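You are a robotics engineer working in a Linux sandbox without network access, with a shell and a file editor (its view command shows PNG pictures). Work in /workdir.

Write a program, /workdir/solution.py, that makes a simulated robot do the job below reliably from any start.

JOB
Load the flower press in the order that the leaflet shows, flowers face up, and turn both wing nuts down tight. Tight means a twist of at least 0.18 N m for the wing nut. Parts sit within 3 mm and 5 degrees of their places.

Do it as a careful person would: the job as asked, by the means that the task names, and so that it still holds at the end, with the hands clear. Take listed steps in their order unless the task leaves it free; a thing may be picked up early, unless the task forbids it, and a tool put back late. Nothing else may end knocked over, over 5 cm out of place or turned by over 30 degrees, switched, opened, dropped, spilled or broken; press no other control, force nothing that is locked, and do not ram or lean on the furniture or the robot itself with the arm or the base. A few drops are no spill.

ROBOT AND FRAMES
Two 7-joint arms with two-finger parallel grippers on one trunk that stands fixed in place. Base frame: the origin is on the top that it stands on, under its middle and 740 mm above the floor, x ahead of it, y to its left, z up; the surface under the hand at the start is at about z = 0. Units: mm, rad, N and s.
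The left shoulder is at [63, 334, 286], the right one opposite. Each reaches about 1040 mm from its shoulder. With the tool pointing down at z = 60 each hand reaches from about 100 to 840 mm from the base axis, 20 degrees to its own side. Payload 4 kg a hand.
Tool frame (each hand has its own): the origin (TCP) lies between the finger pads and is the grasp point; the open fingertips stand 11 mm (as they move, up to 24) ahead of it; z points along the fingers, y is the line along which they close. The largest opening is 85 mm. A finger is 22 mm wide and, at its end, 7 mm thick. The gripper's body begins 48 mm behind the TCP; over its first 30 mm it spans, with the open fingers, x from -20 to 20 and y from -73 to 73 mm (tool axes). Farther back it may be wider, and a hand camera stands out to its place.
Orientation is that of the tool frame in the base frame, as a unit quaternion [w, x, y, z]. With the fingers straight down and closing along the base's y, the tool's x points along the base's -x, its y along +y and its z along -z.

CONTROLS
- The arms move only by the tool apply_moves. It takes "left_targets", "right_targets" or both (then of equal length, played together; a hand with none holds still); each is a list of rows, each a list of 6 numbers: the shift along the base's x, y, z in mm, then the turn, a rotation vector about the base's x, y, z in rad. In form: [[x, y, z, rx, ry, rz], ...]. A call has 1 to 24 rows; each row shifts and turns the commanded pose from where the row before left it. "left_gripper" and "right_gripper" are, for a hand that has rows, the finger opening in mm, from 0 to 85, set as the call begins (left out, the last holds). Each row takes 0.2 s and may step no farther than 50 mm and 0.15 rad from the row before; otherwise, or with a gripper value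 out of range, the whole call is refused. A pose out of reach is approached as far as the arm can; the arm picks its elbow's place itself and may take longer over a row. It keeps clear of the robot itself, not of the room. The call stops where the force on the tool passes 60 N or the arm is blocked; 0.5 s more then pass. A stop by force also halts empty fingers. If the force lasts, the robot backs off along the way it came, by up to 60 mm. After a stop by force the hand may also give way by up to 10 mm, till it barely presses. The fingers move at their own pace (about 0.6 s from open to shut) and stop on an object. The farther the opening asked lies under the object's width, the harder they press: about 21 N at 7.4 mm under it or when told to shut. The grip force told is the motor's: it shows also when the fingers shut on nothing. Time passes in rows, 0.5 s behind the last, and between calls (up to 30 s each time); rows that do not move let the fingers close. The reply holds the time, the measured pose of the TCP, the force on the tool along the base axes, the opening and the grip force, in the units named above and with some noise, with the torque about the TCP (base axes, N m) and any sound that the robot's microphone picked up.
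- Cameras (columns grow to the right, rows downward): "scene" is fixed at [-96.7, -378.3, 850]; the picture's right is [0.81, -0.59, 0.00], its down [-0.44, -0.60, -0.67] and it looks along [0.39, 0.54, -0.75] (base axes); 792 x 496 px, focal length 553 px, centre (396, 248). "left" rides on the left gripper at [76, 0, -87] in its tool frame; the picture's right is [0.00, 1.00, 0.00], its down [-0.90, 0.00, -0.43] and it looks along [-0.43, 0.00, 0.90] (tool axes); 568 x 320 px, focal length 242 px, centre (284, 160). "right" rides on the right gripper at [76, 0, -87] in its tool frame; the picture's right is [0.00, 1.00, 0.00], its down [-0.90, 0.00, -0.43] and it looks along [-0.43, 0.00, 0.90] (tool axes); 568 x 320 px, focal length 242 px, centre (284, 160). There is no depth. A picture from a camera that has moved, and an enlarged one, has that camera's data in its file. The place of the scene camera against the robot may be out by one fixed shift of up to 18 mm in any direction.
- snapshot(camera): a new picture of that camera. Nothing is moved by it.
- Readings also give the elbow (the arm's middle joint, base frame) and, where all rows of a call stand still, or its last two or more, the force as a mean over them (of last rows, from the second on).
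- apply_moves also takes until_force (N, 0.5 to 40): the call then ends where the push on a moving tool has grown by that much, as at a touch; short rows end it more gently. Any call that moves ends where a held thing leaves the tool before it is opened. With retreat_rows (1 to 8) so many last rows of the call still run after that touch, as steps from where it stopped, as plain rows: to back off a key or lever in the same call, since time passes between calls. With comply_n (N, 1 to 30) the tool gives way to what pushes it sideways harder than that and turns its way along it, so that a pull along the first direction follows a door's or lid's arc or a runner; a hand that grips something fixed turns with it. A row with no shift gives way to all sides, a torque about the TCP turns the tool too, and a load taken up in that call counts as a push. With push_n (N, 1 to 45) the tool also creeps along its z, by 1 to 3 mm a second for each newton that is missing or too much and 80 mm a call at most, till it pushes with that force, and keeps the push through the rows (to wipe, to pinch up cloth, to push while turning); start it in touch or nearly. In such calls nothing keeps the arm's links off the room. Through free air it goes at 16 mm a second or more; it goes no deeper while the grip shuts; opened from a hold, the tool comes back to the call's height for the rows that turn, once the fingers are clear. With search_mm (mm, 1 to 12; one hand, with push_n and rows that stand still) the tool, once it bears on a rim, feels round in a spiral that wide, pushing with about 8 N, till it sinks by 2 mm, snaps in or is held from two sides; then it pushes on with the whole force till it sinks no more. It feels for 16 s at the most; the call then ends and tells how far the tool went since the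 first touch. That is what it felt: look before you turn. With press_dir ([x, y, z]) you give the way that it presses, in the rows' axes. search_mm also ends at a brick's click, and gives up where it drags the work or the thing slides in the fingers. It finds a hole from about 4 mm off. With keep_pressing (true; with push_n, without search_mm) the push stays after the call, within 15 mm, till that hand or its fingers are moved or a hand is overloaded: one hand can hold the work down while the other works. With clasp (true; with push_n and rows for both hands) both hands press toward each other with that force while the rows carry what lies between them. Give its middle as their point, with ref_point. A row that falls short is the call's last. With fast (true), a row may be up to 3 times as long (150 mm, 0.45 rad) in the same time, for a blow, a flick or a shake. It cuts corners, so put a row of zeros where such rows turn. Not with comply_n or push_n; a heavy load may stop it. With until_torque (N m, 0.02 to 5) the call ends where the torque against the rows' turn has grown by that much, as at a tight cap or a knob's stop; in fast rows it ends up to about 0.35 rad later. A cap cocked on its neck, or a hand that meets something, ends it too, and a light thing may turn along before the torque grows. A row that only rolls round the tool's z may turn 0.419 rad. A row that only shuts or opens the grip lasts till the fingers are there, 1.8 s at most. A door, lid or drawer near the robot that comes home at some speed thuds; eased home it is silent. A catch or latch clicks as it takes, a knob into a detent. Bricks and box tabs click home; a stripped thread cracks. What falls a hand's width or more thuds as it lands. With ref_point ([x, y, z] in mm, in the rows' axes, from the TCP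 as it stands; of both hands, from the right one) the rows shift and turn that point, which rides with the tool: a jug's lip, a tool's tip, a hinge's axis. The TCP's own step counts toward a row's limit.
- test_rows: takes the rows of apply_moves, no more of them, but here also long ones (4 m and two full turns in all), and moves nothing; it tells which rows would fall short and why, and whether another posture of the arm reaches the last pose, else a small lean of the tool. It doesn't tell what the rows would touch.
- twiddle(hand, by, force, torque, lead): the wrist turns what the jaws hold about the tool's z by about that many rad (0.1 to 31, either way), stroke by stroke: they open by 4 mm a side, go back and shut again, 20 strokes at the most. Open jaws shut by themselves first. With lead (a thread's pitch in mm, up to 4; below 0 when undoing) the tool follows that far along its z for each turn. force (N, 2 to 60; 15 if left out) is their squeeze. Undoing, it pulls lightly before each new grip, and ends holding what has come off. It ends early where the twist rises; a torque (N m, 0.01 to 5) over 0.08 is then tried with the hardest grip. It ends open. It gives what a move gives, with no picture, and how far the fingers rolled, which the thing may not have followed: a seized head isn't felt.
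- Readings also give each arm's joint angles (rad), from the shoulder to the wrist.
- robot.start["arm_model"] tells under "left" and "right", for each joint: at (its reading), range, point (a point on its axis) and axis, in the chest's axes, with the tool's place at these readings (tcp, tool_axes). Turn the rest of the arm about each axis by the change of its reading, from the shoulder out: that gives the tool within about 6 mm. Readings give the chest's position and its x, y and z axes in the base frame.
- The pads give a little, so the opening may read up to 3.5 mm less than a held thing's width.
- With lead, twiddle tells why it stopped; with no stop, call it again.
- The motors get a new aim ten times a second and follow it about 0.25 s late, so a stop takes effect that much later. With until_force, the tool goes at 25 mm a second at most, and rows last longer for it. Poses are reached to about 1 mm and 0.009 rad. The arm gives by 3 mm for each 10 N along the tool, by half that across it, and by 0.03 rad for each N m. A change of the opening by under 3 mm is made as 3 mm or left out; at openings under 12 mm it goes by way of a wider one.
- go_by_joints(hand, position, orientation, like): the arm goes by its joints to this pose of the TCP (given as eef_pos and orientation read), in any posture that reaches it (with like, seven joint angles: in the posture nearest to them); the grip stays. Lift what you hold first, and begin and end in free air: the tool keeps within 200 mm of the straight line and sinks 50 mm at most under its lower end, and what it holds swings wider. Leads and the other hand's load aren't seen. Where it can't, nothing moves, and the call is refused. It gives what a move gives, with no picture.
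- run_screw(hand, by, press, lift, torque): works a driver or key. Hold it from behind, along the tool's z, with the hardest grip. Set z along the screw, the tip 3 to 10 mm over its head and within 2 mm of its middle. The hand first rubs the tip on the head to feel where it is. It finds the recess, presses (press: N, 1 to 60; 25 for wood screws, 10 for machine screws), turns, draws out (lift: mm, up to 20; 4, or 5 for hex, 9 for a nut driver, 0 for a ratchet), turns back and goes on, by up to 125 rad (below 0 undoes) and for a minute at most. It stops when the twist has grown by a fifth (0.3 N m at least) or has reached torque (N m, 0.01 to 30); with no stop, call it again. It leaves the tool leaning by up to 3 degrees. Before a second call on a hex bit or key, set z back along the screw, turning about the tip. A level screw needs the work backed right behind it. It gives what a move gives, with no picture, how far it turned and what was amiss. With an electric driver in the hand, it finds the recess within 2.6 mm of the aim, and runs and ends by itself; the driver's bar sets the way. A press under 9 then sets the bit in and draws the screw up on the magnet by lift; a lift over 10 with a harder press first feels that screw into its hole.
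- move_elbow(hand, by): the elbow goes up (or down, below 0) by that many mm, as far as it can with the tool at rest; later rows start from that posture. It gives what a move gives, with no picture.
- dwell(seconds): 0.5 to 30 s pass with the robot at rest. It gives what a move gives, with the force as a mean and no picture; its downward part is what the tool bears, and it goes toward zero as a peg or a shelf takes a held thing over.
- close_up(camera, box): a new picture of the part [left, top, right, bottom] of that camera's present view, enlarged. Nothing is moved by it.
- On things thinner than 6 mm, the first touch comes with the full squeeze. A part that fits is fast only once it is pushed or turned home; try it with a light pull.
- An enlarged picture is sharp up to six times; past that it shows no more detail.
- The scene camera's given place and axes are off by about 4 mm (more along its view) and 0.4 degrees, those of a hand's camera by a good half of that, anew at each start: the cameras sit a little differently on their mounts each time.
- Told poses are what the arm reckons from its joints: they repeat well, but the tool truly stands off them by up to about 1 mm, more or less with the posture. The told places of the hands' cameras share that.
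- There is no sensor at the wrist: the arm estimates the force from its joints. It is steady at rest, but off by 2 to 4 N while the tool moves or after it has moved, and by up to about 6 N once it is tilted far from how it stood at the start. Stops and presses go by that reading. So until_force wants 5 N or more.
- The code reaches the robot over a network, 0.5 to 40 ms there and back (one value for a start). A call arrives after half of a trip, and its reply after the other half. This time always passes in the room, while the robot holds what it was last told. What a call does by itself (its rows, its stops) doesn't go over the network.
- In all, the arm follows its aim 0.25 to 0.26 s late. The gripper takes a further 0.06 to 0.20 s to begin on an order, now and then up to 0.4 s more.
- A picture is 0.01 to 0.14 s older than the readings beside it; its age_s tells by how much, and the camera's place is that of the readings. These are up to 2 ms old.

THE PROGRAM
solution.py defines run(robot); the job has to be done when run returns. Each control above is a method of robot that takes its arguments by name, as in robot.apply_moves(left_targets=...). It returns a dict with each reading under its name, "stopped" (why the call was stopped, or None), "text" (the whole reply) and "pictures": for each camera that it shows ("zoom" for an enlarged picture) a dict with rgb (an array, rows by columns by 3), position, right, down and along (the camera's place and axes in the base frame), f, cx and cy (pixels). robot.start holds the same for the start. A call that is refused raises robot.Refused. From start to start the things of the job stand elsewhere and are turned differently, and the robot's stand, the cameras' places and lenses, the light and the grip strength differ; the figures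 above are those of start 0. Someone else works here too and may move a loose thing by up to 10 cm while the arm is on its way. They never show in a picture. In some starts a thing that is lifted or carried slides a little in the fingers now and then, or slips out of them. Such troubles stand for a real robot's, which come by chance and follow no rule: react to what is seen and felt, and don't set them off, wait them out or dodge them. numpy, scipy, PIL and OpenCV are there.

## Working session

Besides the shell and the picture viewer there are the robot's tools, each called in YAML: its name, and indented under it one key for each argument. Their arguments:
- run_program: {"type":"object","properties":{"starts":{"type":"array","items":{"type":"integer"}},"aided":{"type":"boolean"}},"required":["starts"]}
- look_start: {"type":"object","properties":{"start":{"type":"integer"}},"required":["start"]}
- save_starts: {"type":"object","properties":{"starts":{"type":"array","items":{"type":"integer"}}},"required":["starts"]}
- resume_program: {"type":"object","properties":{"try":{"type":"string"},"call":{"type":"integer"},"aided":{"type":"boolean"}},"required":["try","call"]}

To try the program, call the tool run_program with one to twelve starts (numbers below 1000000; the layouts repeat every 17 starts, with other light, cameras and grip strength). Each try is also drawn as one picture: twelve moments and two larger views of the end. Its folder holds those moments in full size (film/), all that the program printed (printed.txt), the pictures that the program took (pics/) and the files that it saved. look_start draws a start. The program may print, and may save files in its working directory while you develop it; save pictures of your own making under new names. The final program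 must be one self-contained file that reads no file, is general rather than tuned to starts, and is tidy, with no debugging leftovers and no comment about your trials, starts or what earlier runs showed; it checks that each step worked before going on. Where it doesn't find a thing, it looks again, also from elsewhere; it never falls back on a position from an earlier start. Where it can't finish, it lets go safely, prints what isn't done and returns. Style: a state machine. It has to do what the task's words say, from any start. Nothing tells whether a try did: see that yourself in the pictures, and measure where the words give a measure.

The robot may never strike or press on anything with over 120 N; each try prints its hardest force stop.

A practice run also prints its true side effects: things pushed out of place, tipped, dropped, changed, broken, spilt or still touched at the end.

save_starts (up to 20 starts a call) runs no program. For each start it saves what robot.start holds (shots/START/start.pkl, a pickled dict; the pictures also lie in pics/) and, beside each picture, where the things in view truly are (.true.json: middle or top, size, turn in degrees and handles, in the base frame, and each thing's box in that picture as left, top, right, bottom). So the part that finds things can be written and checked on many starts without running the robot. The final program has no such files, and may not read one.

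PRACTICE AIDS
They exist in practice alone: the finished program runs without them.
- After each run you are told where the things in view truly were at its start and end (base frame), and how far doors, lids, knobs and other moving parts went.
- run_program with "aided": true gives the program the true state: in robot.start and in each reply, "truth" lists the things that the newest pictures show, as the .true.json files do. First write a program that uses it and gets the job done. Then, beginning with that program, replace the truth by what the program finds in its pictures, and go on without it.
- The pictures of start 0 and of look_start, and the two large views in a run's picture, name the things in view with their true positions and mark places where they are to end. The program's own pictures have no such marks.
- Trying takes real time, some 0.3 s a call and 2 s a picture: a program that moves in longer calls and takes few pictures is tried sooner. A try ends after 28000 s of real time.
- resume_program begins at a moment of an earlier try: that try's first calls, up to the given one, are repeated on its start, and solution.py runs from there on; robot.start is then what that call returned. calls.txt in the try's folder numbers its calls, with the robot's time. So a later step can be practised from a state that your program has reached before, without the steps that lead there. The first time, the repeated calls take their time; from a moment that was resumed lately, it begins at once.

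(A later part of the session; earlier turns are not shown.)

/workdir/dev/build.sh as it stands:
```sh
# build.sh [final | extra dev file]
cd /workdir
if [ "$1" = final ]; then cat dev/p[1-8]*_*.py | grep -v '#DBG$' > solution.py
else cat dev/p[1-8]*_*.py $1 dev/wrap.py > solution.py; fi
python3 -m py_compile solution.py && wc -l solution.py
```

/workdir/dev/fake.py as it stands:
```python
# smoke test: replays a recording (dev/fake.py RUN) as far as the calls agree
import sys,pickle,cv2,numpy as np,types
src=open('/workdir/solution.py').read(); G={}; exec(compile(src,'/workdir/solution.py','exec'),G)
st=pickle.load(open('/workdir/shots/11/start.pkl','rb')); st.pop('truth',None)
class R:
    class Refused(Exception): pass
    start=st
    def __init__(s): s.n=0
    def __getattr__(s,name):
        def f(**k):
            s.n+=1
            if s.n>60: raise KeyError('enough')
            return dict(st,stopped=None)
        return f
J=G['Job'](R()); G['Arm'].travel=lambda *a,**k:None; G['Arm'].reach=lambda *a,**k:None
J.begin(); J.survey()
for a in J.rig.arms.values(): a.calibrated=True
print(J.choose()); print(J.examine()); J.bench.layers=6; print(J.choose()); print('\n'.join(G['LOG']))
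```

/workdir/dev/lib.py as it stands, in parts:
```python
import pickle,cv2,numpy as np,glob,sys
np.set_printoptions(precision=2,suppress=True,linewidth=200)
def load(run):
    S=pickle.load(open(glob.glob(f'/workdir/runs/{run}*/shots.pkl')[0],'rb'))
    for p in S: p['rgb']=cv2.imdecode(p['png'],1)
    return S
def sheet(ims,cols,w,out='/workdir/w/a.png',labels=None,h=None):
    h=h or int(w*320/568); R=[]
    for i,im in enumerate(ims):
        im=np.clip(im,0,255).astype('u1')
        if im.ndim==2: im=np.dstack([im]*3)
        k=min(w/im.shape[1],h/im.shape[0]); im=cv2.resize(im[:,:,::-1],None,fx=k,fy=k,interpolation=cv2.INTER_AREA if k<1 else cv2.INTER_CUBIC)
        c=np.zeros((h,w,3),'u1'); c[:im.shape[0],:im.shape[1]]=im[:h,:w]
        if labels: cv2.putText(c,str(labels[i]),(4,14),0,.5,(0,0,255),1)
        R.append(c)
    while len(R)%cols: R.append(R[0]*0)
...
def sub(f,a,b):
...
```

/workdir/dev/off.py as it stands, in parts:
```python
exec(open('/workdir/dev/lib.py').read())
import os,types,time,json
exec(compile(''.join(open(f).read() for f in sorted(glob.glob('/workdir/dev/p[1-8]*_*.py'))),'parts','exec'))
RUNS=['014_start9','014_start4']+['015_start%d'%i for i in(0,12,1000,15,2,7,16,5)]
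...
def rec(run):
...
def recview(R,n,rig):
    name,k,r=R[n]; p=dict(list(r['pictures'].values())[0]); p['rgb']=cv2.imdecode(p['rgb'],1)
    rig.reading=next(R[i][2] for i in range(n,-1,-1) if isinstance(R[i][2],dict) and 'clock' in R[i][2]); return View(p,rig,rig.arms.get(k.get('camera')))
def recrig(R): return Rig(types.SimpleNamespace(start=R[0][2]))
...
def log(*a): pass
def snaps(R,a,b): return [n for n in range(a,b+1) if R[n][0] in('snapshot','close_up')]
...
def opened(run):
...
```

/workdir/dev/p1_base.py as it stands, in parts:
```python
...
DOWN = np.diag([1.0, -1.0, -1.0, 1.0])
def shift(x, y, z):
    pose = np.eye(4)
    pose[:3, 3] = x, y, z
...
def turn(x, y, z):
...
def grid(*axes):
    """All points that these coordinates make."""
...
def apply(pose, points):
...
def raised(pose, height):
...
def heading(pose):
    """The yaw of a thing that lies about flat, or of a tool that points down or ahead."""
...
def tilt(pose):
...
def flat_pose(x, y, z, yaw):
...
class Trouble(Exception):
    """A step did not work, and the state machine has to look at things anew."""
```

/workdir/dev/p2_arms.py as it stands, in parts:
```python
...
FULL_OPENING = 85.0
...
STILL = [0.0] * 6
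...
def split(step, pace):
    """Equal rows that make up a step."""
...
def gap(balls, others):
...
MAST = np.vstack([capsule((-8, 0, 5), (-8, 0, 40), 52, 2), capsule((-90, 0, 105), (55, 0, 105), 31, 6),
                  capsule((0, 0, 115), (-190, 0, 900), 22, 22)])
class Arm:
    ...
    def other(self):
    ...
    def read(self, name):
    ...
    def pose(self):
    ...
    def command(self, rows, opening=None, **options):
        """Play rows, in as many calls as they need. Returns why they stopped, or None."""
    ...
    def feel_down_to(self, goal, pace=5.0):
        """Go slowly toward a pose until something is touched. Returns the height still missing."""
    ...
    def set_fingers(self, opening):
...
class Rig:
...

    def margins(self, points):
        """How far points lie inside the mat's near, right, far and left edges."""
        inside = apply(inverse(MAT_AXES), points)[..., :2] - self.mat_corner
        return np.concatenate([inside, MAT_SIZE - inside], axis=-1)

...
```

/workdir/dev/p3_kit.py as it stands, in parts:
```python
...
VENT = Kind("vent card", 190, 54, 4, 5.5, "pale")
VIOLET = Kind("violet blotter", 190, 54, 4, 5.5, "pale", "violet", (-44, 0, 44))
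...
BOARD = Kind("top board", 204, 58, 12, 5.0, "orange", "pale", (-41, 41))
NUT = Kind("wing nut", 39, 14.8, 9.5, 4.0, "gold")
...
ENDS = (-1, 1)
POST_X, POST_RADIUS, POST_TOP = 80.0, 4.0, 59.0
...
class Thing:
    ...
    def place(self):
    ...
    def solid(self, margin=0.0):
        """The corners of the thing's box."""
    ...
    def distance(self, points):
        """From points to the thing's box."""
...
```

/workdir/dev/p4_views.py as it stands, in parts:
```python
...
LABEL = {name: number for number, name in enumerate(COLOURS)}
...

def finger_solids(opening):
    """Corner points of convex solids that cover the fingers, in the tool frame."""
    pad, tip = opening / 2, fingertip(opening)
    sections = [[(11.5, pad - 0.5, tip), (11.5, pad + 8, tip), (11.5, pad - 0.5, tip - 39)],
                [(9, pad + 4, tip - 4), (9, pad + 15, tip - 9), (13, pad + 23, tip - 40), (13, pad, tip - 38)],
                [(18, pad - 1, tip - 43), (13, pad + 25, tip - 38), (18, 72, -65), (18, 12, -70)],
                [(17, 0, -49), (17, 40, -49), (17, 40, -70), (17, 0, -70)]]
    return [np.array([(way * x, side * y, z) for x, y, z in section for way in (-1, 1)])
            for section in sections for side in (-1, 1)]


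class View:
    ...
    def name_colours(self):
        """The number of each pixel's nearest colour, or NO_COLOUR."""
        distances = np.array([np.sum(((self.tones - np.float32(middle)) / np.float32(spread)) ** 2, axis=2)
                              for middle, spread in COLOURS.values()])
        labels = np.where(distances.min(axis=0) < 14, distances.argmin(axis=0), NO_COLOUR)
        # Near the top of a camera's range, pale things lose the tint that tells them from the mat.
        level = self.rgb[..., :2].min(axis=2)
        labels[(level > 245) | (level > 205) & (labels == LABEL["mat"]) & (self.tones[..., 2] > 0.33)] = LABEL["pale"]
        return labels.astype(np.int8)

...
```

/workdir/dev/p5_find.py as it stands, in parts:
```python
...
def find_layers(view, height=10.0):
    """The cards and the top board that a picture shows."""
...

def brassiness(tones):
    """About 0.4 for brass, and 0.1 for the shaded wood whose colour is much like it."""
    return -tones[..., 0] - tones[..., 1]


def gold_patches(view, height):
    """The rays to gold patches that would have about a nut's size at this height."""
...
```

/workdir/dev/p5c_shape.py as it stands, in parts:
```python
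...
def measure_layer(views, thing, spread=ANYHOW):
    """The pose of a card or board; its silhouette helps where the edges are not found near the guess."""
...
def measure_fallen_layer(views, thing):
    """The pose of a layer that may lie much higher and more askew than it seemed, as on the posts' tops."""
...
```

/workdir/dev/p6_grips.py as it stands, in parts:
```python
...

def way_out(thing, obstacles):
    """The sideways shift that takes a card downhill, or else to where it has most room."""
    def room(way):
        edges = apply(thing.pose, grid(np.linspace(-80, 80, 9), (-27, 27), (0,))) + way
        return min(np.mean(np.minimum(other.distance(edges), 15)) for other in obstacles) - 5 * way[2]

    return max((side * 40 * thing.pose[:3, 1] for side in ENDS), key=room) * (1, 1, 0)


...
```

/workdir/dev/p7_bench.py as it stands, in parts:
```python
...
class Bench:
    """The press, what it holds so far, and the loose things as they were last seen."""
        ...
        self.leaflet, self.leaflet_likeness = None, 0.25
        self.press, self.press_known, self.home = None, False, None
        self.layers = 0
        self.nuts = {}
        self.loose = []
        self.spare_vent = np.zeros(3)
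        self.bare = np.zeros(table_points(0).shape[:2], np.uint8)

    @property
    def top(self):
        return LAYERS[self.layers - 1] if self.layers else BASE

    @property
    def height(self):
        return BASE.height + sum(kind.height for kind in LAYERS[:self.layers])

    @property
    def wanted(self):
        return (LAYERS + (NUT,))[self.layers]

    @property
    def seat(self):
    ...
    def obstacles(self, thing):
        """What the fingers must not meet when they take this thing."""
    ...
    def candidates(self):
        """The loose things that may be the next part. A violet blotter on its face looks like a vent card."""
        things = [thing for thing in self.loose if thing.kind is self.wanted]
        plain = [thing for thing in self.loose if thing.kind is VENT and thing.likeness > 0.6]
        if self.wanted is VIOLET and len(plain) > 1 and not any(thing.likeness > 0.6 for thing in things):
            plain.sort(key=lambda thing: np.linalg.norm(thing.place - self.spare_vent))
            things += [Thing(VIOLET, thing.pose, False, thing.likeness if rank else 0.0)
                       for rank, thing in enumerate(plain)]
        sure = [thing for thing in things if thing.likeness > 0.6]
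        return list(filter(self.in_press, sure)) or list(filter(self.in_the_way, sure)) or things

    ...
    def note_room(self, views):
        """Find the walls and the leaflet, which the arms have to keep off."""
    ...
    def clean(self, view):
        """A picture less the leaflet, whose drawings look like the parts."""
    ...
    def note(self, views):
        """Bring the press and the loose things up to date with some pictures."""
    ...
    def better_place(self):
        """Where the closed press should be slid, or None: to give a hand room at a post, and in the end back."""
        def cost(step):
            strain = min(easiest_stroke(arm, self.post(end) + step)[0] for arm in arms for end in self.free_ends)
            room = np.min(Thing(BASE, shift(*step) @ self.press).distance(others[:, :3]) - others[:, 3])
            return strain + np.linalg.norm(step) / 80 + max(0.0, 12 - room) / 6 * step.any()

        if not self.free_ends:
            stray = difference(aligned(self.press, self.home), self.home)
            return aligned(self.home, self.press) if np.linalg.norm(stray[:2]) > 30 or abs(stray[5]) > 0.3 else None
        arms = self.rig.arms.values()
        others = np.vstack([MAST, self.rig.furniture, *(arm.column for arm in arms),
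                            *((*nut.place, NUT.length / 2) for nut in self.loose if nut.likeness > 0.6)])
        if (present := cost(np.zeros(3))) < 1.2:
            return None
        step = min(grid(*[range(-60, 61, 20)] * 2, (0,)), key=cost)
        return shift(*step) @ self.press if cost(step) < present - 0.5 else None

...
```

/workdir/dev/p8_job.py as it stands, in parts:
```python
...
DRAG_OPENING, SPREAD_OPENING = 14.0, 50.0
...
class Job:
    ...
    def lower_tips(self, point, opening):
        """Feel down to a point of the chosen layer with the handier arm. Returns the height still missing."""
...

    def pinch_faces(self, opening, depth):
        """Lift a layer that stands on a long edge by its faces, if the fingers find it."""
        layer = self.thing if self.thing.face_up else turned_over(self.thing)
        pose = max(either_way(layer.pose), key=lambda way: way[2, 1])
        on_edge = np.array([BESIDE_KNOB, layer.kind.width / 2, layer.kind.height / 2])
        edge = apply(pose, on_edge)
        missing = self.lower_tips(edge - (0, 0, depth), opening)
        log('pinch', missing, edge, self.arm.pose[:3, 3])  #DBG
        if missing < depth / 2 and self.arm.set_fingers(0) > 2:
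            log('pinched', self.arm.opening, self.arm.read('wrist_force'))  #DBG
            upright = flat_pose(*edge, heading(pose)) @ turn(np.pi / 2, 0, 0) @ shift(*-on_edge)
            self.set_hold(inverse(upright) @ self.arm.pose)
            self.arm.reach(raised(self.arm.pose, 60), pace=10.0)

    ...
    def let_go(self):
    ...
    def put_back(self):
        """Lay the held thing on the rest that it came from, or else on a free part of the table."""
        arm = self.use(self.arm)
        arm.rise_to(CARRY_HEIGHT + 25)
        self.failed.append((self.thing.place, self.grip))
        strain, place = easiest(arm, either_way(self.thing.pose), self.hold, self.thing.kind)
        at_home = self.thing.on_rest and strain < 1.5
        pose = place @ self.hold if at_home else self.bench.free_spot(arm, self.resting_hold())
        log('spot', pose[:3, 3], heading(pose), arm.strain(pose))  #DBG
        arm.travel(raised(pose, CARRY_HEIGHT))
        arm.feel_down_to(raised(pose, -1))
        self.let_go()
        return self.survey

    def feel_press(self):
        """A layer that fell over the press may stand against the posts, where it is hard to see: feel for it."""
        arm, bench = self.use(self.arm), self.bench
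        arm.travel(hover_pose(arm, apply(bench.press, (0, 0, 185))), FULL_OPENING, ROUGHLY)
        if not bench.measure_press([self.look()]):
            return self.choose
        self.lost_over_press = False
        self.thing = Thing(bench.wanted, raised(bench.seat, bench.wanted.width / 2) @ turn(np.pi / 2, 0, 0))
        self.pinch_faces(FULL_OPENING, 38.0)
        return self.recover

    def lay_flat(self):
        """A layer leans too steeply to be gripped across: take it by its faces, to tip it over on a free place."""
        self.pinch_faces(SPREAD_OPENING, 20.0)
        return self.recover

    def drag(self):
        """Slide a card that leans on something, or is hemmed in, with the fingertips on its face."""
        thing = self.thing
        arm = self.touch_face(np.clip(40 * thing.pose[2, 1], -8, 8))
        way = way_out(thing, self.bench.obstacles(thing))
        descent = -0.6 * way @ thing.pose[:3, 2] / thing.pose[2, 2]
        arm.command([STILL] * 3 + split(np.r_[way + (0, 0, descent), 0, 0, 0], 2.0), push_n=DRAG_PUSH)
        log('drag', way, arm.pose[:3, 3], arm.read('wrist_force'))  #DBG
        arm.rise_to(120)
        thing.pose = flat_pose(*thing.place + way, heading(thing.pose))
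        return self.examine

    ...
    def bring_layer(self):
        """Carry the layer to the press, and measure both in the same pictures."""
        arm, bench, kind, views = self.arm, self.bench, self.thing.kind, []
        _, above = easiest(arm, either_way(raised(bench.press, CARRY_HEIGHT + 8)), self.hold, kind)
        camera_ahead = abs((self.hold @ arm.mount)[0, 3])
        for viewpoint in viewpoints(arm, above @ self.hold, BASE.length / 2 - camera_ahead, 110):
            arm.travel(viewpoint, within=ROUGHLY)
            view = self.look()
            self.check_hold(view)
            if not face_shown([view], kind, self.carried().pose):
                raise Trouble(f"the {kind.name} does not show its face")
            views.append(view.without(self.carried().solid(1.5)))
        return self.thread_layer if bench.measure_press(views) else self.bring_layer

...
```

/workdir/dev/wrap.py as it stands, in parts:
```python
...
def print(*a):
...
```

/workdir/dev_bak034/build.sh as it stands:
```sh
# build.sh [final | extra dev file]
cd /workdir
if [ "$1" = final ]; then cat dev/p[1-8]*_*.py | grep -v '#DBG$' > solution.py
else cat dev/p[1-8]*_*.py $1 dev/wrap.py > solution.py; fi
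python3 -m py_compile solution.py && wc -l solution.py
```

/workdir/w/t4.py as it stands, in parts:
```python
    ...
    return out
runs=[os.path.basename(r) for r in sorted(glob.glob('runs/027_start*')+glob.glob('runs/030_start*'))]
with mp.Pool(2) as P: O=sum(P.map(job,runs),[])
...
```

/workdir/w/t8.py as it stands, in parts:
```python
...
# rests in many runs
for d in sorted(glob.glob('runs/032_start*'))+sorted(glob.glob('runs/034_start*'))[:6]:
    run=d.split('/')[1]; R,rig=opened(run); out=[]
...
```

```bash
cd /workdir; for d in runs/034_start* runs/033_start{176,177,178,181,184}; do grep -q "DROP top" $d/log.txt || continue; echo "== $d"; awk '/DROP top/{f=1} f' $d/log.txt | grep "truth \[(\|measure\|down\|Setback\|pinch\|STATE lay\|STATE feel\|STATE turn\|closed\|is in the" | cut -c11-110 | head -12; done; grep -n -B12 -A3 "passed its limit" runs/034_start186/log.txt | cut -c1-170
```

```text
== runs/034_start175
PRINT Setback: dropped on purpose
truth [('top b', [194.0, 95.0, 28.0], 85.0, 25)]
STATE feel_press
pinch -0.71 [298.64 155.45  95.  ] [298.3 155.1  80.9]
truth [('top b', [194.0, 95.0, 28.0], 85.0, 25)]
measure top board 0.90 0.17 [186.39  96.36  13.92] [85.16 25.43] True
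measure top board 0.87 0.16 [187.09  96.32  12.51] [85.04 25.38] True
down -0.03 0.52
closed 58.30
PRINT The top board is in the press.
truth [('wing ', [150.0, 190.0, 11.0], -159.0, 0), ('wing ', [164.0, 99.0, 11.0], 98.0, 0)]
== runs/034_start179
PRINT Setback: dropped on purpose
truth [('top b', [278.0, 61.0, 25.0], -79.0, 16)]
STATE feel_press
pinch -0.49 [342.64 107.96  93.98] [342.6 107.1  80.1]
truth [('top b', [278.0, 61.0, 25.0], -79.0, 16)]
truth [('top b', [278.0, 61.0, 25.0], -79.0, 16)]
measure top board 0.91 0.08 [282.21  62.17   9.17] [100.71  17.3 ] True
measure top board 0.92 0.07 [281.82  62.08   8.82] [100.88  16.96] True
down -0.44 0.91
closed 57.90
PRINT The top board is in the press.
truth [('wing ', [216.0, -63.0, 11.0], -88.0, 0), ('wing ', [161.0, -36.0, 11.0], 153.0, 0)]
== runs/034_start180
PRINT Setback: dropped on purpose
truth [('top b', [455.0, 157.0, 20.0], -78.0, 127)]
STATE feel_press
pinch 0.01 [339.74 175.41  94.57] [340.2 175.8  81.2]
truth [('top b', [455.0, 157.0, 20.0], -78.0, 127)]
measure top board 0.96 0.25 [459.54 157.1   24.76] [101.79  52.36] False
STATE lay_flat
pinch 0.84 [452.97 125.05  51.35] [453.4 125.2  56.8]
pinched 12.00 [3.7, -1.3, 11.2]
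truth [('top b', [226.0, 11.0, 17.0], -92.0, 0)]
measure top board 0.96 0.09 [225.93  11.07   0.  ] [88.25  0.  ] True
measure top board 0.92 0.08 [225.71  11.08   0.  ] [88.26  0.  ] True
== runs/034_start183
PRINT Setback: dropped on purpose
truth [('top b', [300.0, 66.0, 76.0], 101.0, 0)]
measure top board 0.67 0.52 [310.51  14.76  59.69] [100.83   0.37] False
measure top board 0.89 0.08 [300.75  66.03  59.9 ] [100.84   0.45] True
PRINT Setback: the top board lies otherwise than it seemed
truth [('top b', [300.0, 66.0, 76.0], 101.0, 0)]
measure top board 0.70 0.47 [310.64  15.24  59.73] [100.79   0.54] False
measure top board 0.94 0.08 [300.88  66.32  60.07] [100.89   0.27] True
PRINT Setback: the top board lies otherwise than it seemed
truth [('top b', [300.0, 66.0, 76.0], 101.0, 0)]
measure top board 0.97 0.15 [300.88  66.53  59.4 ] [100.88   0.48] True
measure top board 0.91 0.14 [300.89  66.46  59.59] [100.91   0.99] True
== runs/034_start186
PRINT Setback: dropped on purpose
truth [('top b', [306.0, 147.0, 76.0], 95.0, 0)]
measure top board 0.95 0.38 [305.84 147.24  60.04] [94.83  1.08] True
measure top board 0.92 0.19 [305.83 147.21  60.1 ] [94.75  0.9 ] True
down 0.75 1.31
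closed 57.90
PRINT The top board is in the press.
truth [('wing ', [192.0, -44.0, 11.0], -172.0, 0), ('wing ', [147.0, 133.0, 11.0], 38.0, 0)]
== runs/034_start188
PRINT Setback: dropped on purpose
truth [('top b', [256.0, 56.0, 17.0], -79.0, 180)]
STATE feel_press
pinch -1.09 [336.85 105.68  94.27] [337.3 105.3  79.8]
truth [('top b', [256.0, 56.0, 17.0], -79.0, 180)]
measure top board 0.95 0.17 [254.6   56.33  23.05] [101.31   0.39] False
measure top board 0.95 0.12 [254.31  56.45  23.19] [101.32   1.02] False
down -0.34 1.42
closed 58.10
STATE turn_over
PRINT The top board is in the press.
truth [('wing ', [178.0, 150.0, 11.0], 164.0, 0), ('wing ', [277.0, -60.0, 11.0], -38.0, 0)]
== runs/034_start189
PRINT Setback: dropped on purpose
truth [('top b', [280.0, 126.0, 29.0], 101.0, 29)]
STATE feel_press
pinch -0.06 [341.12 179.1   93.95] [341.3 179.9  80.5]
truth [('top b', [280.0, 126.0, 29.0], 101.0, 29)]
truth [('top b', [280.0, 126.0, 29.0], 101.0, 29)]
truth [('top b', [280.0, 126.0, 29.0], 101.0, 29)]
measure top board 0.33 0.92 [313.82 120.02  49.53] [84.52 25.64] False
PRINT Setback: the top board is not where it seemed to be
truth [('top b', [280.0, 126.0, 29.0], 101.0, 29)]
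measure top board 0.56 0.54 [283.48 125.09  16.89] [101.1    2.71] True
PRINT Setback: the top board is not where it seemed to be
== runs/034_start190
PRINT Setback: dropped on purpose
truth [('top b', [281.0, 51.0, 27.0], 97.0, 22)]
STATE feel_press
pinch -0.50 [341.75  94.27  94.29] [340.8  93.9  80.4]
truth [('top b', [281.0, 51.0, 27.0], 97.0, 22)]
measure top board 0.88 0.26 [287.52  50.98  13.14] [97.08 22.82] True
measure top board 0.89 0.12 [287.1   51.6   11.95] [97.22 21.45] True
down 5.69 5.93
PRINT Setback: the fingers did not close on the top board as they should
truth [('top b', [285.0, 52.0, 26.0], 97.0, 20)]
measure top board 0.89 0.17 [289.93  53.5   11.18] [97.   20.01] True
measure top board 0.89 0.11 [289.91  53.37  11.01] [97.05 19.99] True
== runs/034_start191
PRINT Setback: dropped on purpose
truth [('top b', [440.0, -6.0, 19.0], 69.0, 168)]
STATE feel_press
pinch -0.46 [368.31  -2.27  94.64] [368.4  -2.   80.8]
truth [('top b', [440.0, -6.0, 19.0], 69.0, 168)]
measure top board 0.72 0.36 [436.7  -14.2   26.56] [68.43 12.06] False
measure top board 0.95 0.08 [439.87  -6.07  24.83] [68.45 11.88] False
down -0.88 1.09
closed 58.10
STATE turn_over
PRINT The top board is in the press.
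truth [('wing ', [230.0, -144.0, 11.0], 113.0, 0), ('wing ', [296.0, -221.0, 11.0], 47.0, 0)]
== runs/033_start178
PRINT Setback: dropped on purpose
measure top board 0.96 0.09 [306.03 -61.19   0.  ] [104.5   0. ] True
measure top board 0.94 0.07 [306.04 -61.22   0.  ] [104.54   0.  ] True
down 12.54 12.59
PRINT Setback: a finger meets something beside the top board
measure top board 0.97 0.09 [305.95 -61.52   0.  ] [104.34   0.  ] True
measure top board 0.94 0.06 [305.97 -61.49   0.  ] [104.38   0.  ] True
down -0.26 1.05
closed 58.10
PRINT Setback: the press is not where it was
measure top board 0.96 0.09 [487.54 334.92   0.  ] [60.  0.] True
measure top board 0.94 0.07 [487.71 334.79   0.  ] [59.84  0.  ] True
== runs/033_start184
PRINT Setback: dropped on purpose
measure top board 0.97 0.26 [385.32 157.03  34.25] [167.46  18.57] True
measure top board 0.94 0.11 [385.84 157.07  34.11] [167.24  18.52] True
down -0.32 0.98
closed 58.10
PRINT The top board is in the press.
173- 364  475 STATE bring_layer
174- 369  483 DROP felt pad [  0.44 -18.    74.03]
175- 373  488 PRINT Setback: dropped on purpose
176- 373  488 STATE recover
177- 376  491 STATE survey
178- 383  498 leaflet 0.93 [528.7 190.1]
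179- 383  498 survey [334.26 142.14   0.36] ('vent', [314.0, 437.0], 1.0, True) ('wing', [197.0, -46.0], 1.0, True) ('dais', [341.0, -141.0], 1.0, True) ('top ', [555.0, 
180- 383  498 STATE choose
181- 383  498 truth [('felt ', [352.0, 145.0, 39.0], 97.0, 56)]
182- 383  498 STATE feel_press
183- 386  505 press 0.91 0.16 [333.9  141.62   0.54] 97.10 False False
184- 389  510 pinch -0.75 [332.18 171.63  78.54] [332.2 171.3  64.4]
185: 390  512 STOP apply_moves stopped in row 1 (left hand): the force on the tool passed its limit at 60 N (the readings are from after the stop); the commanded pose is 
186- 390  512 pinched 3.90 [-0.8, -0.7, 4.1]
187- 391  513 STOP apply_moves stopped in row 6 (left hand): the held thing left the tool; the commanded pose is now the measured one
188- 391  513 PRINT Setback: the left hand stopped in row 6 (left hand): the held thing left the tool
```

```bash
cd /workdir; cat > w/e2.py <<'E'
exec(open('/workdir/dev/lib.py').read())
B='''def brassiness(tones):
    """About 0.4 for brass, and 0.1 for the shaded wood whose colour is much like it."""
    return -tones[..., 0] - tones[..., 1]


'''
sub('p5',B,'')
sub('p4','def finger_solids(opening):',B+'def finger_solids(opening):')
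sub('p4','''        # Near the top of a camera's range''','''        # A sheen makes the press's wood as light as that of the rests, but not as yellow.
        labels[(labels == LABEL["beech"]) & (brassiness(self.tones) < 0.05)] = LABEL["orange"]
        # Near the top of a camera's range''')
sub('p7','''        if self.wanted is VIOLET and len(plain) > 1 and not any(thing.likeness > 0.6 for thing in things):
            plain.sort(key=lambda thing: np.linalg.norm(thing.place - self.spare_vent))
            things += [Thing(VIOLET, thing.pose, False, thing.likeness if rank else 0.0)
                       for rank, thing in enumerate(plain)]
''','''        if self.wanted is VIOLET and not any(thing.likeness > 0.6 for thing in things):
            plain.sort(key=lambda thing: np.linalg.norm(thing.place - self.spare_vent))
            things += [Thing(VIOLET, thing.pose, False, thing.likeness) for thing in plain[1:]]
''')
sub('p8','''                raise Trouble(f"the {kind.name} does not show its face")
''','''                self.thing.kind = VENT if kind is VIOLET else kind
                raise Trouble(f"the {kind.name} does not show its face")
''')
sub('p8','''        arm.feel_down_to(raised(pose, -1))
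        self.let_go()
''','''        arm.feel_down_to(raised(pose, -1))
        self.let_go()
        if self.thing.kind is VENT:
            self.bench.spare_vent = pose[:3, 3]
''')
sub('p8','''    def pinch_faces(self, opening, depth):
        """Lift a layer that stands on a long edge by its faces, if the fingers find it."""
''','''    def pinch_faces(self, opening, height):
        """Lift a layer that stands on a long edge by its faces, if the fingertips find it at this height."""
''')
sub('p8','''        missing = self.lower_tips(edge - (0, 0, depth), opening)
        log('pinch', missing, edge, self.arm.pose[:3, 3])  #DBG
        if missing < depth / 2 and self.arm.set_fingers(0) > 2:
            log('pinched', self.arm.opening, self.arm.read('wrist_force'))  #DBG
''','''        if self.lower_tips(np.r_[edge[:2], height], opening) < 10:
            log('pinch', edge, self.arm.pose[:3, 3])  #DBG
            self.arm.command([STILL] * 6, 0, comply_n=8.0)
            log('pinched', self.arm.opening, self.arm.pose[:3, 3], tilt(self.arm.pose @ DOWN), self.arm.read('wrist_force'))  #DBG
        if 2 < self.arm.opening < opening - 10:
''')
sub('p8','self.pinch_faces(FULL_OPENING, 38.0)','self.pinch_faces(FULL_OPENING, POST_TOP - 11)')
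sub('p8','self.pinch_faces(SPREAD_OPENING, 20.0)','self.pinch_faces(SPREAD_OPENING, self.thing.solid()[:, 2].max() - 23)')
sub('p2','''    def margins(self, points):''','''    @property
    def fixtures(self):
        """Balls that cover what stands on the table and must not be pushed."""
        return np.vstack([MAST, self.furniture, *(arm.column for arm in self.arms.values())])

    def margins(self, points):''')
sub('p7','''        others = np.vstack([MAST, self.rig.furniture, *(arm.column for arm in arms),
                            *((*nut.place, NUT.length / 2) for nut in self.loose if nut.likeness > 0.6)])
''','''        others = np.vstack([self.rig.fixtures,
                            *((*nut.place, NUT.length / 2) for nut in self.loose if nut.likeness > 0.6)])
''')
sub('p6','''def way_out(thing, obstacles):
    """The sideways shift that takes a card downhill, or else to where it has most room."""
    def room(way):
        edges = apply(thing.pose, grid(np.linspace(-80, 80, 9), (-27, 27), (0,))) + way
        return min(np.mean(np.minimum(other.distance(edges), 15)) for other in obstacles) - 5 * way[2]

    return max((side * 40 * thing.pose[:3, 1] for side in ENDS), key=room) * (1, 1, 0)
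''','''def way_out(thing, obstacles, fixtures):
    """The shift that takes a card downhill, or else to where it has most room, but not against a fixture."""
    def merit(step):
        edges = apply(thing.pose, grid(np.linspace(-80, 80, 9), (-27, 27), (0,)) + step)
        room = min(np.mean(np.minimum(other.distance(edges), 15)) for other in obstacles)
        jam = max(0.0, -gap(np.c_[edges, np.zeros(len(edges))], fixtures))
        way = thing.pose[:3, :3] @ step
        return room - 4 * jam + 0.03 * way[0] - 5 * way[2] * bool(step[1]) - 4 * bool(step[0])

    steps = np.array([(0, -40, 0), (0, 40, 0), (-70, 0, 0), (70, 0, 0)])
    return thing.pose[:3, :3] @ max(steps, key=merit) * (1, 1, 0)
''')
sub('p8','way_out(thing, self.bench.obstacles(thing))','way_out(thing, self.bench.obstacles(thing), self.rig.fixtures)')
E
python3 w/e2.py; cat > w/t9.py <<'E'
exec(open('/workdir/dev/off.py').read())
R,rig=opened('034_start189')
b=Bench(rig); b.note_room([recview(R,n,rig) for n in snaps(R,640,646)])
for n in snaps(R,640,646)+snaps(R,664,666)+snaps(R,680,682)+snaps(R,693,695):
    v=b.clean(recview(R,n,rig))
    print(n,[(t.place.round().tolist(),round(float(t.likeness),2),bool(t.face_up)) for t in find_layers(v) if t.kind is BOARD])
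for ns in ((684,686),(697,699)):
    V=[recview(R,n,rig) for n in ns]; th=Thing(BOARD,flat_pose(285,130,10,np.radians(101)))
    for f in (measure_layer(V,th),measure_fallen_layer(V,th)): print(ns,'%.2f %.2f'%(f.support,f.doubt),f.pose[:3,3],np.degrees([heading(f.pose),tilt(f.pose)]))
R,rig=opened('034_start185'); b=Bench(rig); b.note_room([recview(R,n,rig) for n in snaps(R,121,129)]); b.press=flat_pose(123.7,58.6,0,np.radians(139.3))
for roll in (.39,-.39):
  th=Thing(VENT,flat_pose(92.7,14.8,11.8,np.radians(139.1))@turn(roll,0,0))
  for k in range(3):
    w=way_out(th,b.obstacles(th),rig.fixtures); print(roll,th.pose[:3,1],w); th.pose=shift(*w)@th.pose
E
python3 w/t9.py
```

```text
644 [([285.0, 115.0, 10.0], 0.96, True), ([279.0, 145.0, 10.0], 0.65, False), ([300.0, 42.0, 10.0], 0.59, True)]
645 [([282.0, 139.0, 10.0], 0.76, True), ([301.0, 45.0, 10.0], 0.64, True), ([271.0, 194.0, 10.0], 0.54, True)]
646 [([287.0, 128.0, 10.0], 0.96, True), ([294.0, 98.0, 10.0], 0.68, False), ([281.0, 160.0, 10.0], 0.59, False)]
666 [([286.0, 120.0, 10.0], 0.93, True), ([299.0, 57.0, 10.0], 0.71, True), ([281.0, 147.0, 10.0], 0.65, True)]
682 [([284.0, 127.0, 10.0], 0.94, True), ([271.0, 201.0, 10.0], 0.8, True), ([302.0, 41.0, 10.0], 0.69, True)]
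695 [([286.0, 120.0, 10.0], 0.85, True), ([298.0, 57.0, 10.0], 0.71, True), ([278.0, 160.0, 10.0], 0.63, False)]
(684, 686) 0.87 0.27 [288.37 127.48  14.51] [101.42  29.29]
(684, 686) 0.89 0.31 [288.29 127.54  14.79] [101.45  29.64]
(697, 699) 0.87 0.33 [288.98 127.21  15.72] [101.09  29.93]
(697, 699) 0.87 0.34 [288.99 127.13  15.83] [101.09  30.1 ]
0.39 [-0.61 -0.7   0.38] [24.22 27.96 -0.  ]
0.39 [-0.61 -0.7   0.38] [24.22 27.96 -0.  ]
0.39 [-0.61 -0.7   0.38] [24.22 27.96 -0.  ]
-0.39 [-0.61 -0.7  -0.38] [ 52.91 -45.83   0.  ]
-0.39 [-0.61 -0.7  -0.38] [-24.22 -27.96  -0.  ]
-0.39 [-0.61 -0.7  -0.38] [-24.22 -27.96  -0.  ]
```

```bash
cd /workdir; cat > w/t10.py <<'E'
import sys
src=open('/workdir/dev/off.py').read().replace("/workdir/dev/p[1-8]","/workdir/"+sys.argv[1]+"/p[1-8]"); exec(src)
from multiprocessing import Pool
def one(d):
    run=d.split('/')[1]; R=rec(run); rig=recrig(R); b=Bench(rig)
    b.note_room([recview([('s',{'camera':c},dict(R[0][2],pictures={c:R[0][2]['pictures'][c]}))],0,rig) for c in('scene','left','right')])
    V=[recview(R,n,rig) for n in snaps(R,1,len(R)-1)[:3]]; b.note_room(V); b.note(V)
    return run[-3:]+' leaf %.2f '%b.leaflet_likeness+str(b.press[:2,3].round() if b.press is not None else None)+' '+' '.join('%.2f%s'%(t.likeness,'' if t.face_up else 'd') for t in b.loose if t.kind is BOARD)
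with Pool(8) as p: print('\n'.join(p.map(one,sorted(glob.glob('runs/032_start*'))+sorted(glob.glob('runs/030_start*')))))
E
nproc; python3 w/t10.py dev_bak034 > w/o1.txt; python3 w/t10.py dev > w/o2.txt; paste -d'|' w/o1.txt w/o2.txt
```

```text
2
163 leaf 0.78 [345. 150.] 0.87 0.40d|163 leaf 0.84 [344. 149.] 0.92 0.41
164 leaf 0.79 [296. -12.] 0.98 0.48|164 leaf 0.86 [296. -14.] 1.00
165 leaf 0.93 [347. 155.] 0.96 0.43|165 leaf 0.97 [347. 153.] 1.00
166 leaf 0.78 [343.  79.] 0.98|166 leaf 0.86 [343.  78.] 1.00
167 leaf 0.85 [344. 145.] 0.96 0.43d|167 leaf 0.85 [342. 144.] 1.00 0.46
168 leaf 0.86 [125.  62.] 0.96 0.54d|168 leaf 0.92 [126.  56.] 0.96 0.54d
169 leaf 0.80 [329. 147.] 0.96|169 leaf 0.85 [328. 147.] 0.96
170 leaf 0.83 [193. 171.] 1.00 0.49d 0.47d|170 leaf 0.87 [190. 168.] 1.00 0.50d 0.47d
171 leaf 0.86 [342.  74.] 1.00|171 leaf 0.91 [342.  76.] 1.00 0.43d
172 leaf 0.86 [350. 150.] 1.00|172 leaf 0.94 [341. 146.] 1.00
173 leaf 0.87 [330.  55.] 1.00|173 leaf 0.96 [326.  63.] 1.00
174 leaf 0.82 [381. -36.] 1.00 0.45d|174 leaf 0.89 [381. -34.] 1.00
151 leaf 0.85 [127.  56.] 0.96 0.54d|151 leaf 0.94 [127.  61.] 0.96 0.55d
152 leaf 0.86 [334. 149.] 0.96|152 leaf 0.89 [327. 146.] 0.98 0.51d
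153 leaf 0.85 [192. 177.] 1.00 0.52d|153 leaf 0.85 [193. 174.] 1.00 0.49d
154 leaf 0.85 [348.  82.] 1.00|154 leaf 0.95 [344.  76.] 1.00 0.43d
155 leaf 0.89 [349. 154.] 1.00|155 leaf 0.94 [339. 149.] 1.00
156 leaf 0.83 [331.  66.] 1.00 0.43d|156 leaf 0.90 [330.  66.] 1.00 0.43d
157 leaf 0.86 [379. -35.] 0.96 0.50d|157 leaf 0.98 [380. -34.] 0.96
158 leaf 0.78 [323. 132.] 1.00|158 leaf 0.82 [323. 130.] 1.00
159 leaf 0.81 [342.  87.] 1.00 0.42d|159 leaf 0.91 [340.  75.] 1.00
160 leaf 0.86 [342.  80.] 0.98|160 leaf 0.93 [341.  80.] 1.00 0.40
161 leaf 0.88 [378. -23.] 1.00 0.43d 0.36d|161 leaf 0.94 [378. -23.] 1.00 0.37d
162 leaf 0.77 [343.  82.] 0.94 0.50d|162 leaf 0.82 [340.  74.] 0.92 0.43d
```

```bash
cd /workdir; sh dev/build.sh dev/drop4.py && python3 dev/fake.py | tail -3
```

```text
2365 solution.py
   0    0 measure vent card 0.99 0.41 [ 408.43 -273.77   12.  ] [103.65   0.  ] True
   0    0 grip right vent card 0 0 0 68
   0    0 truth []
```

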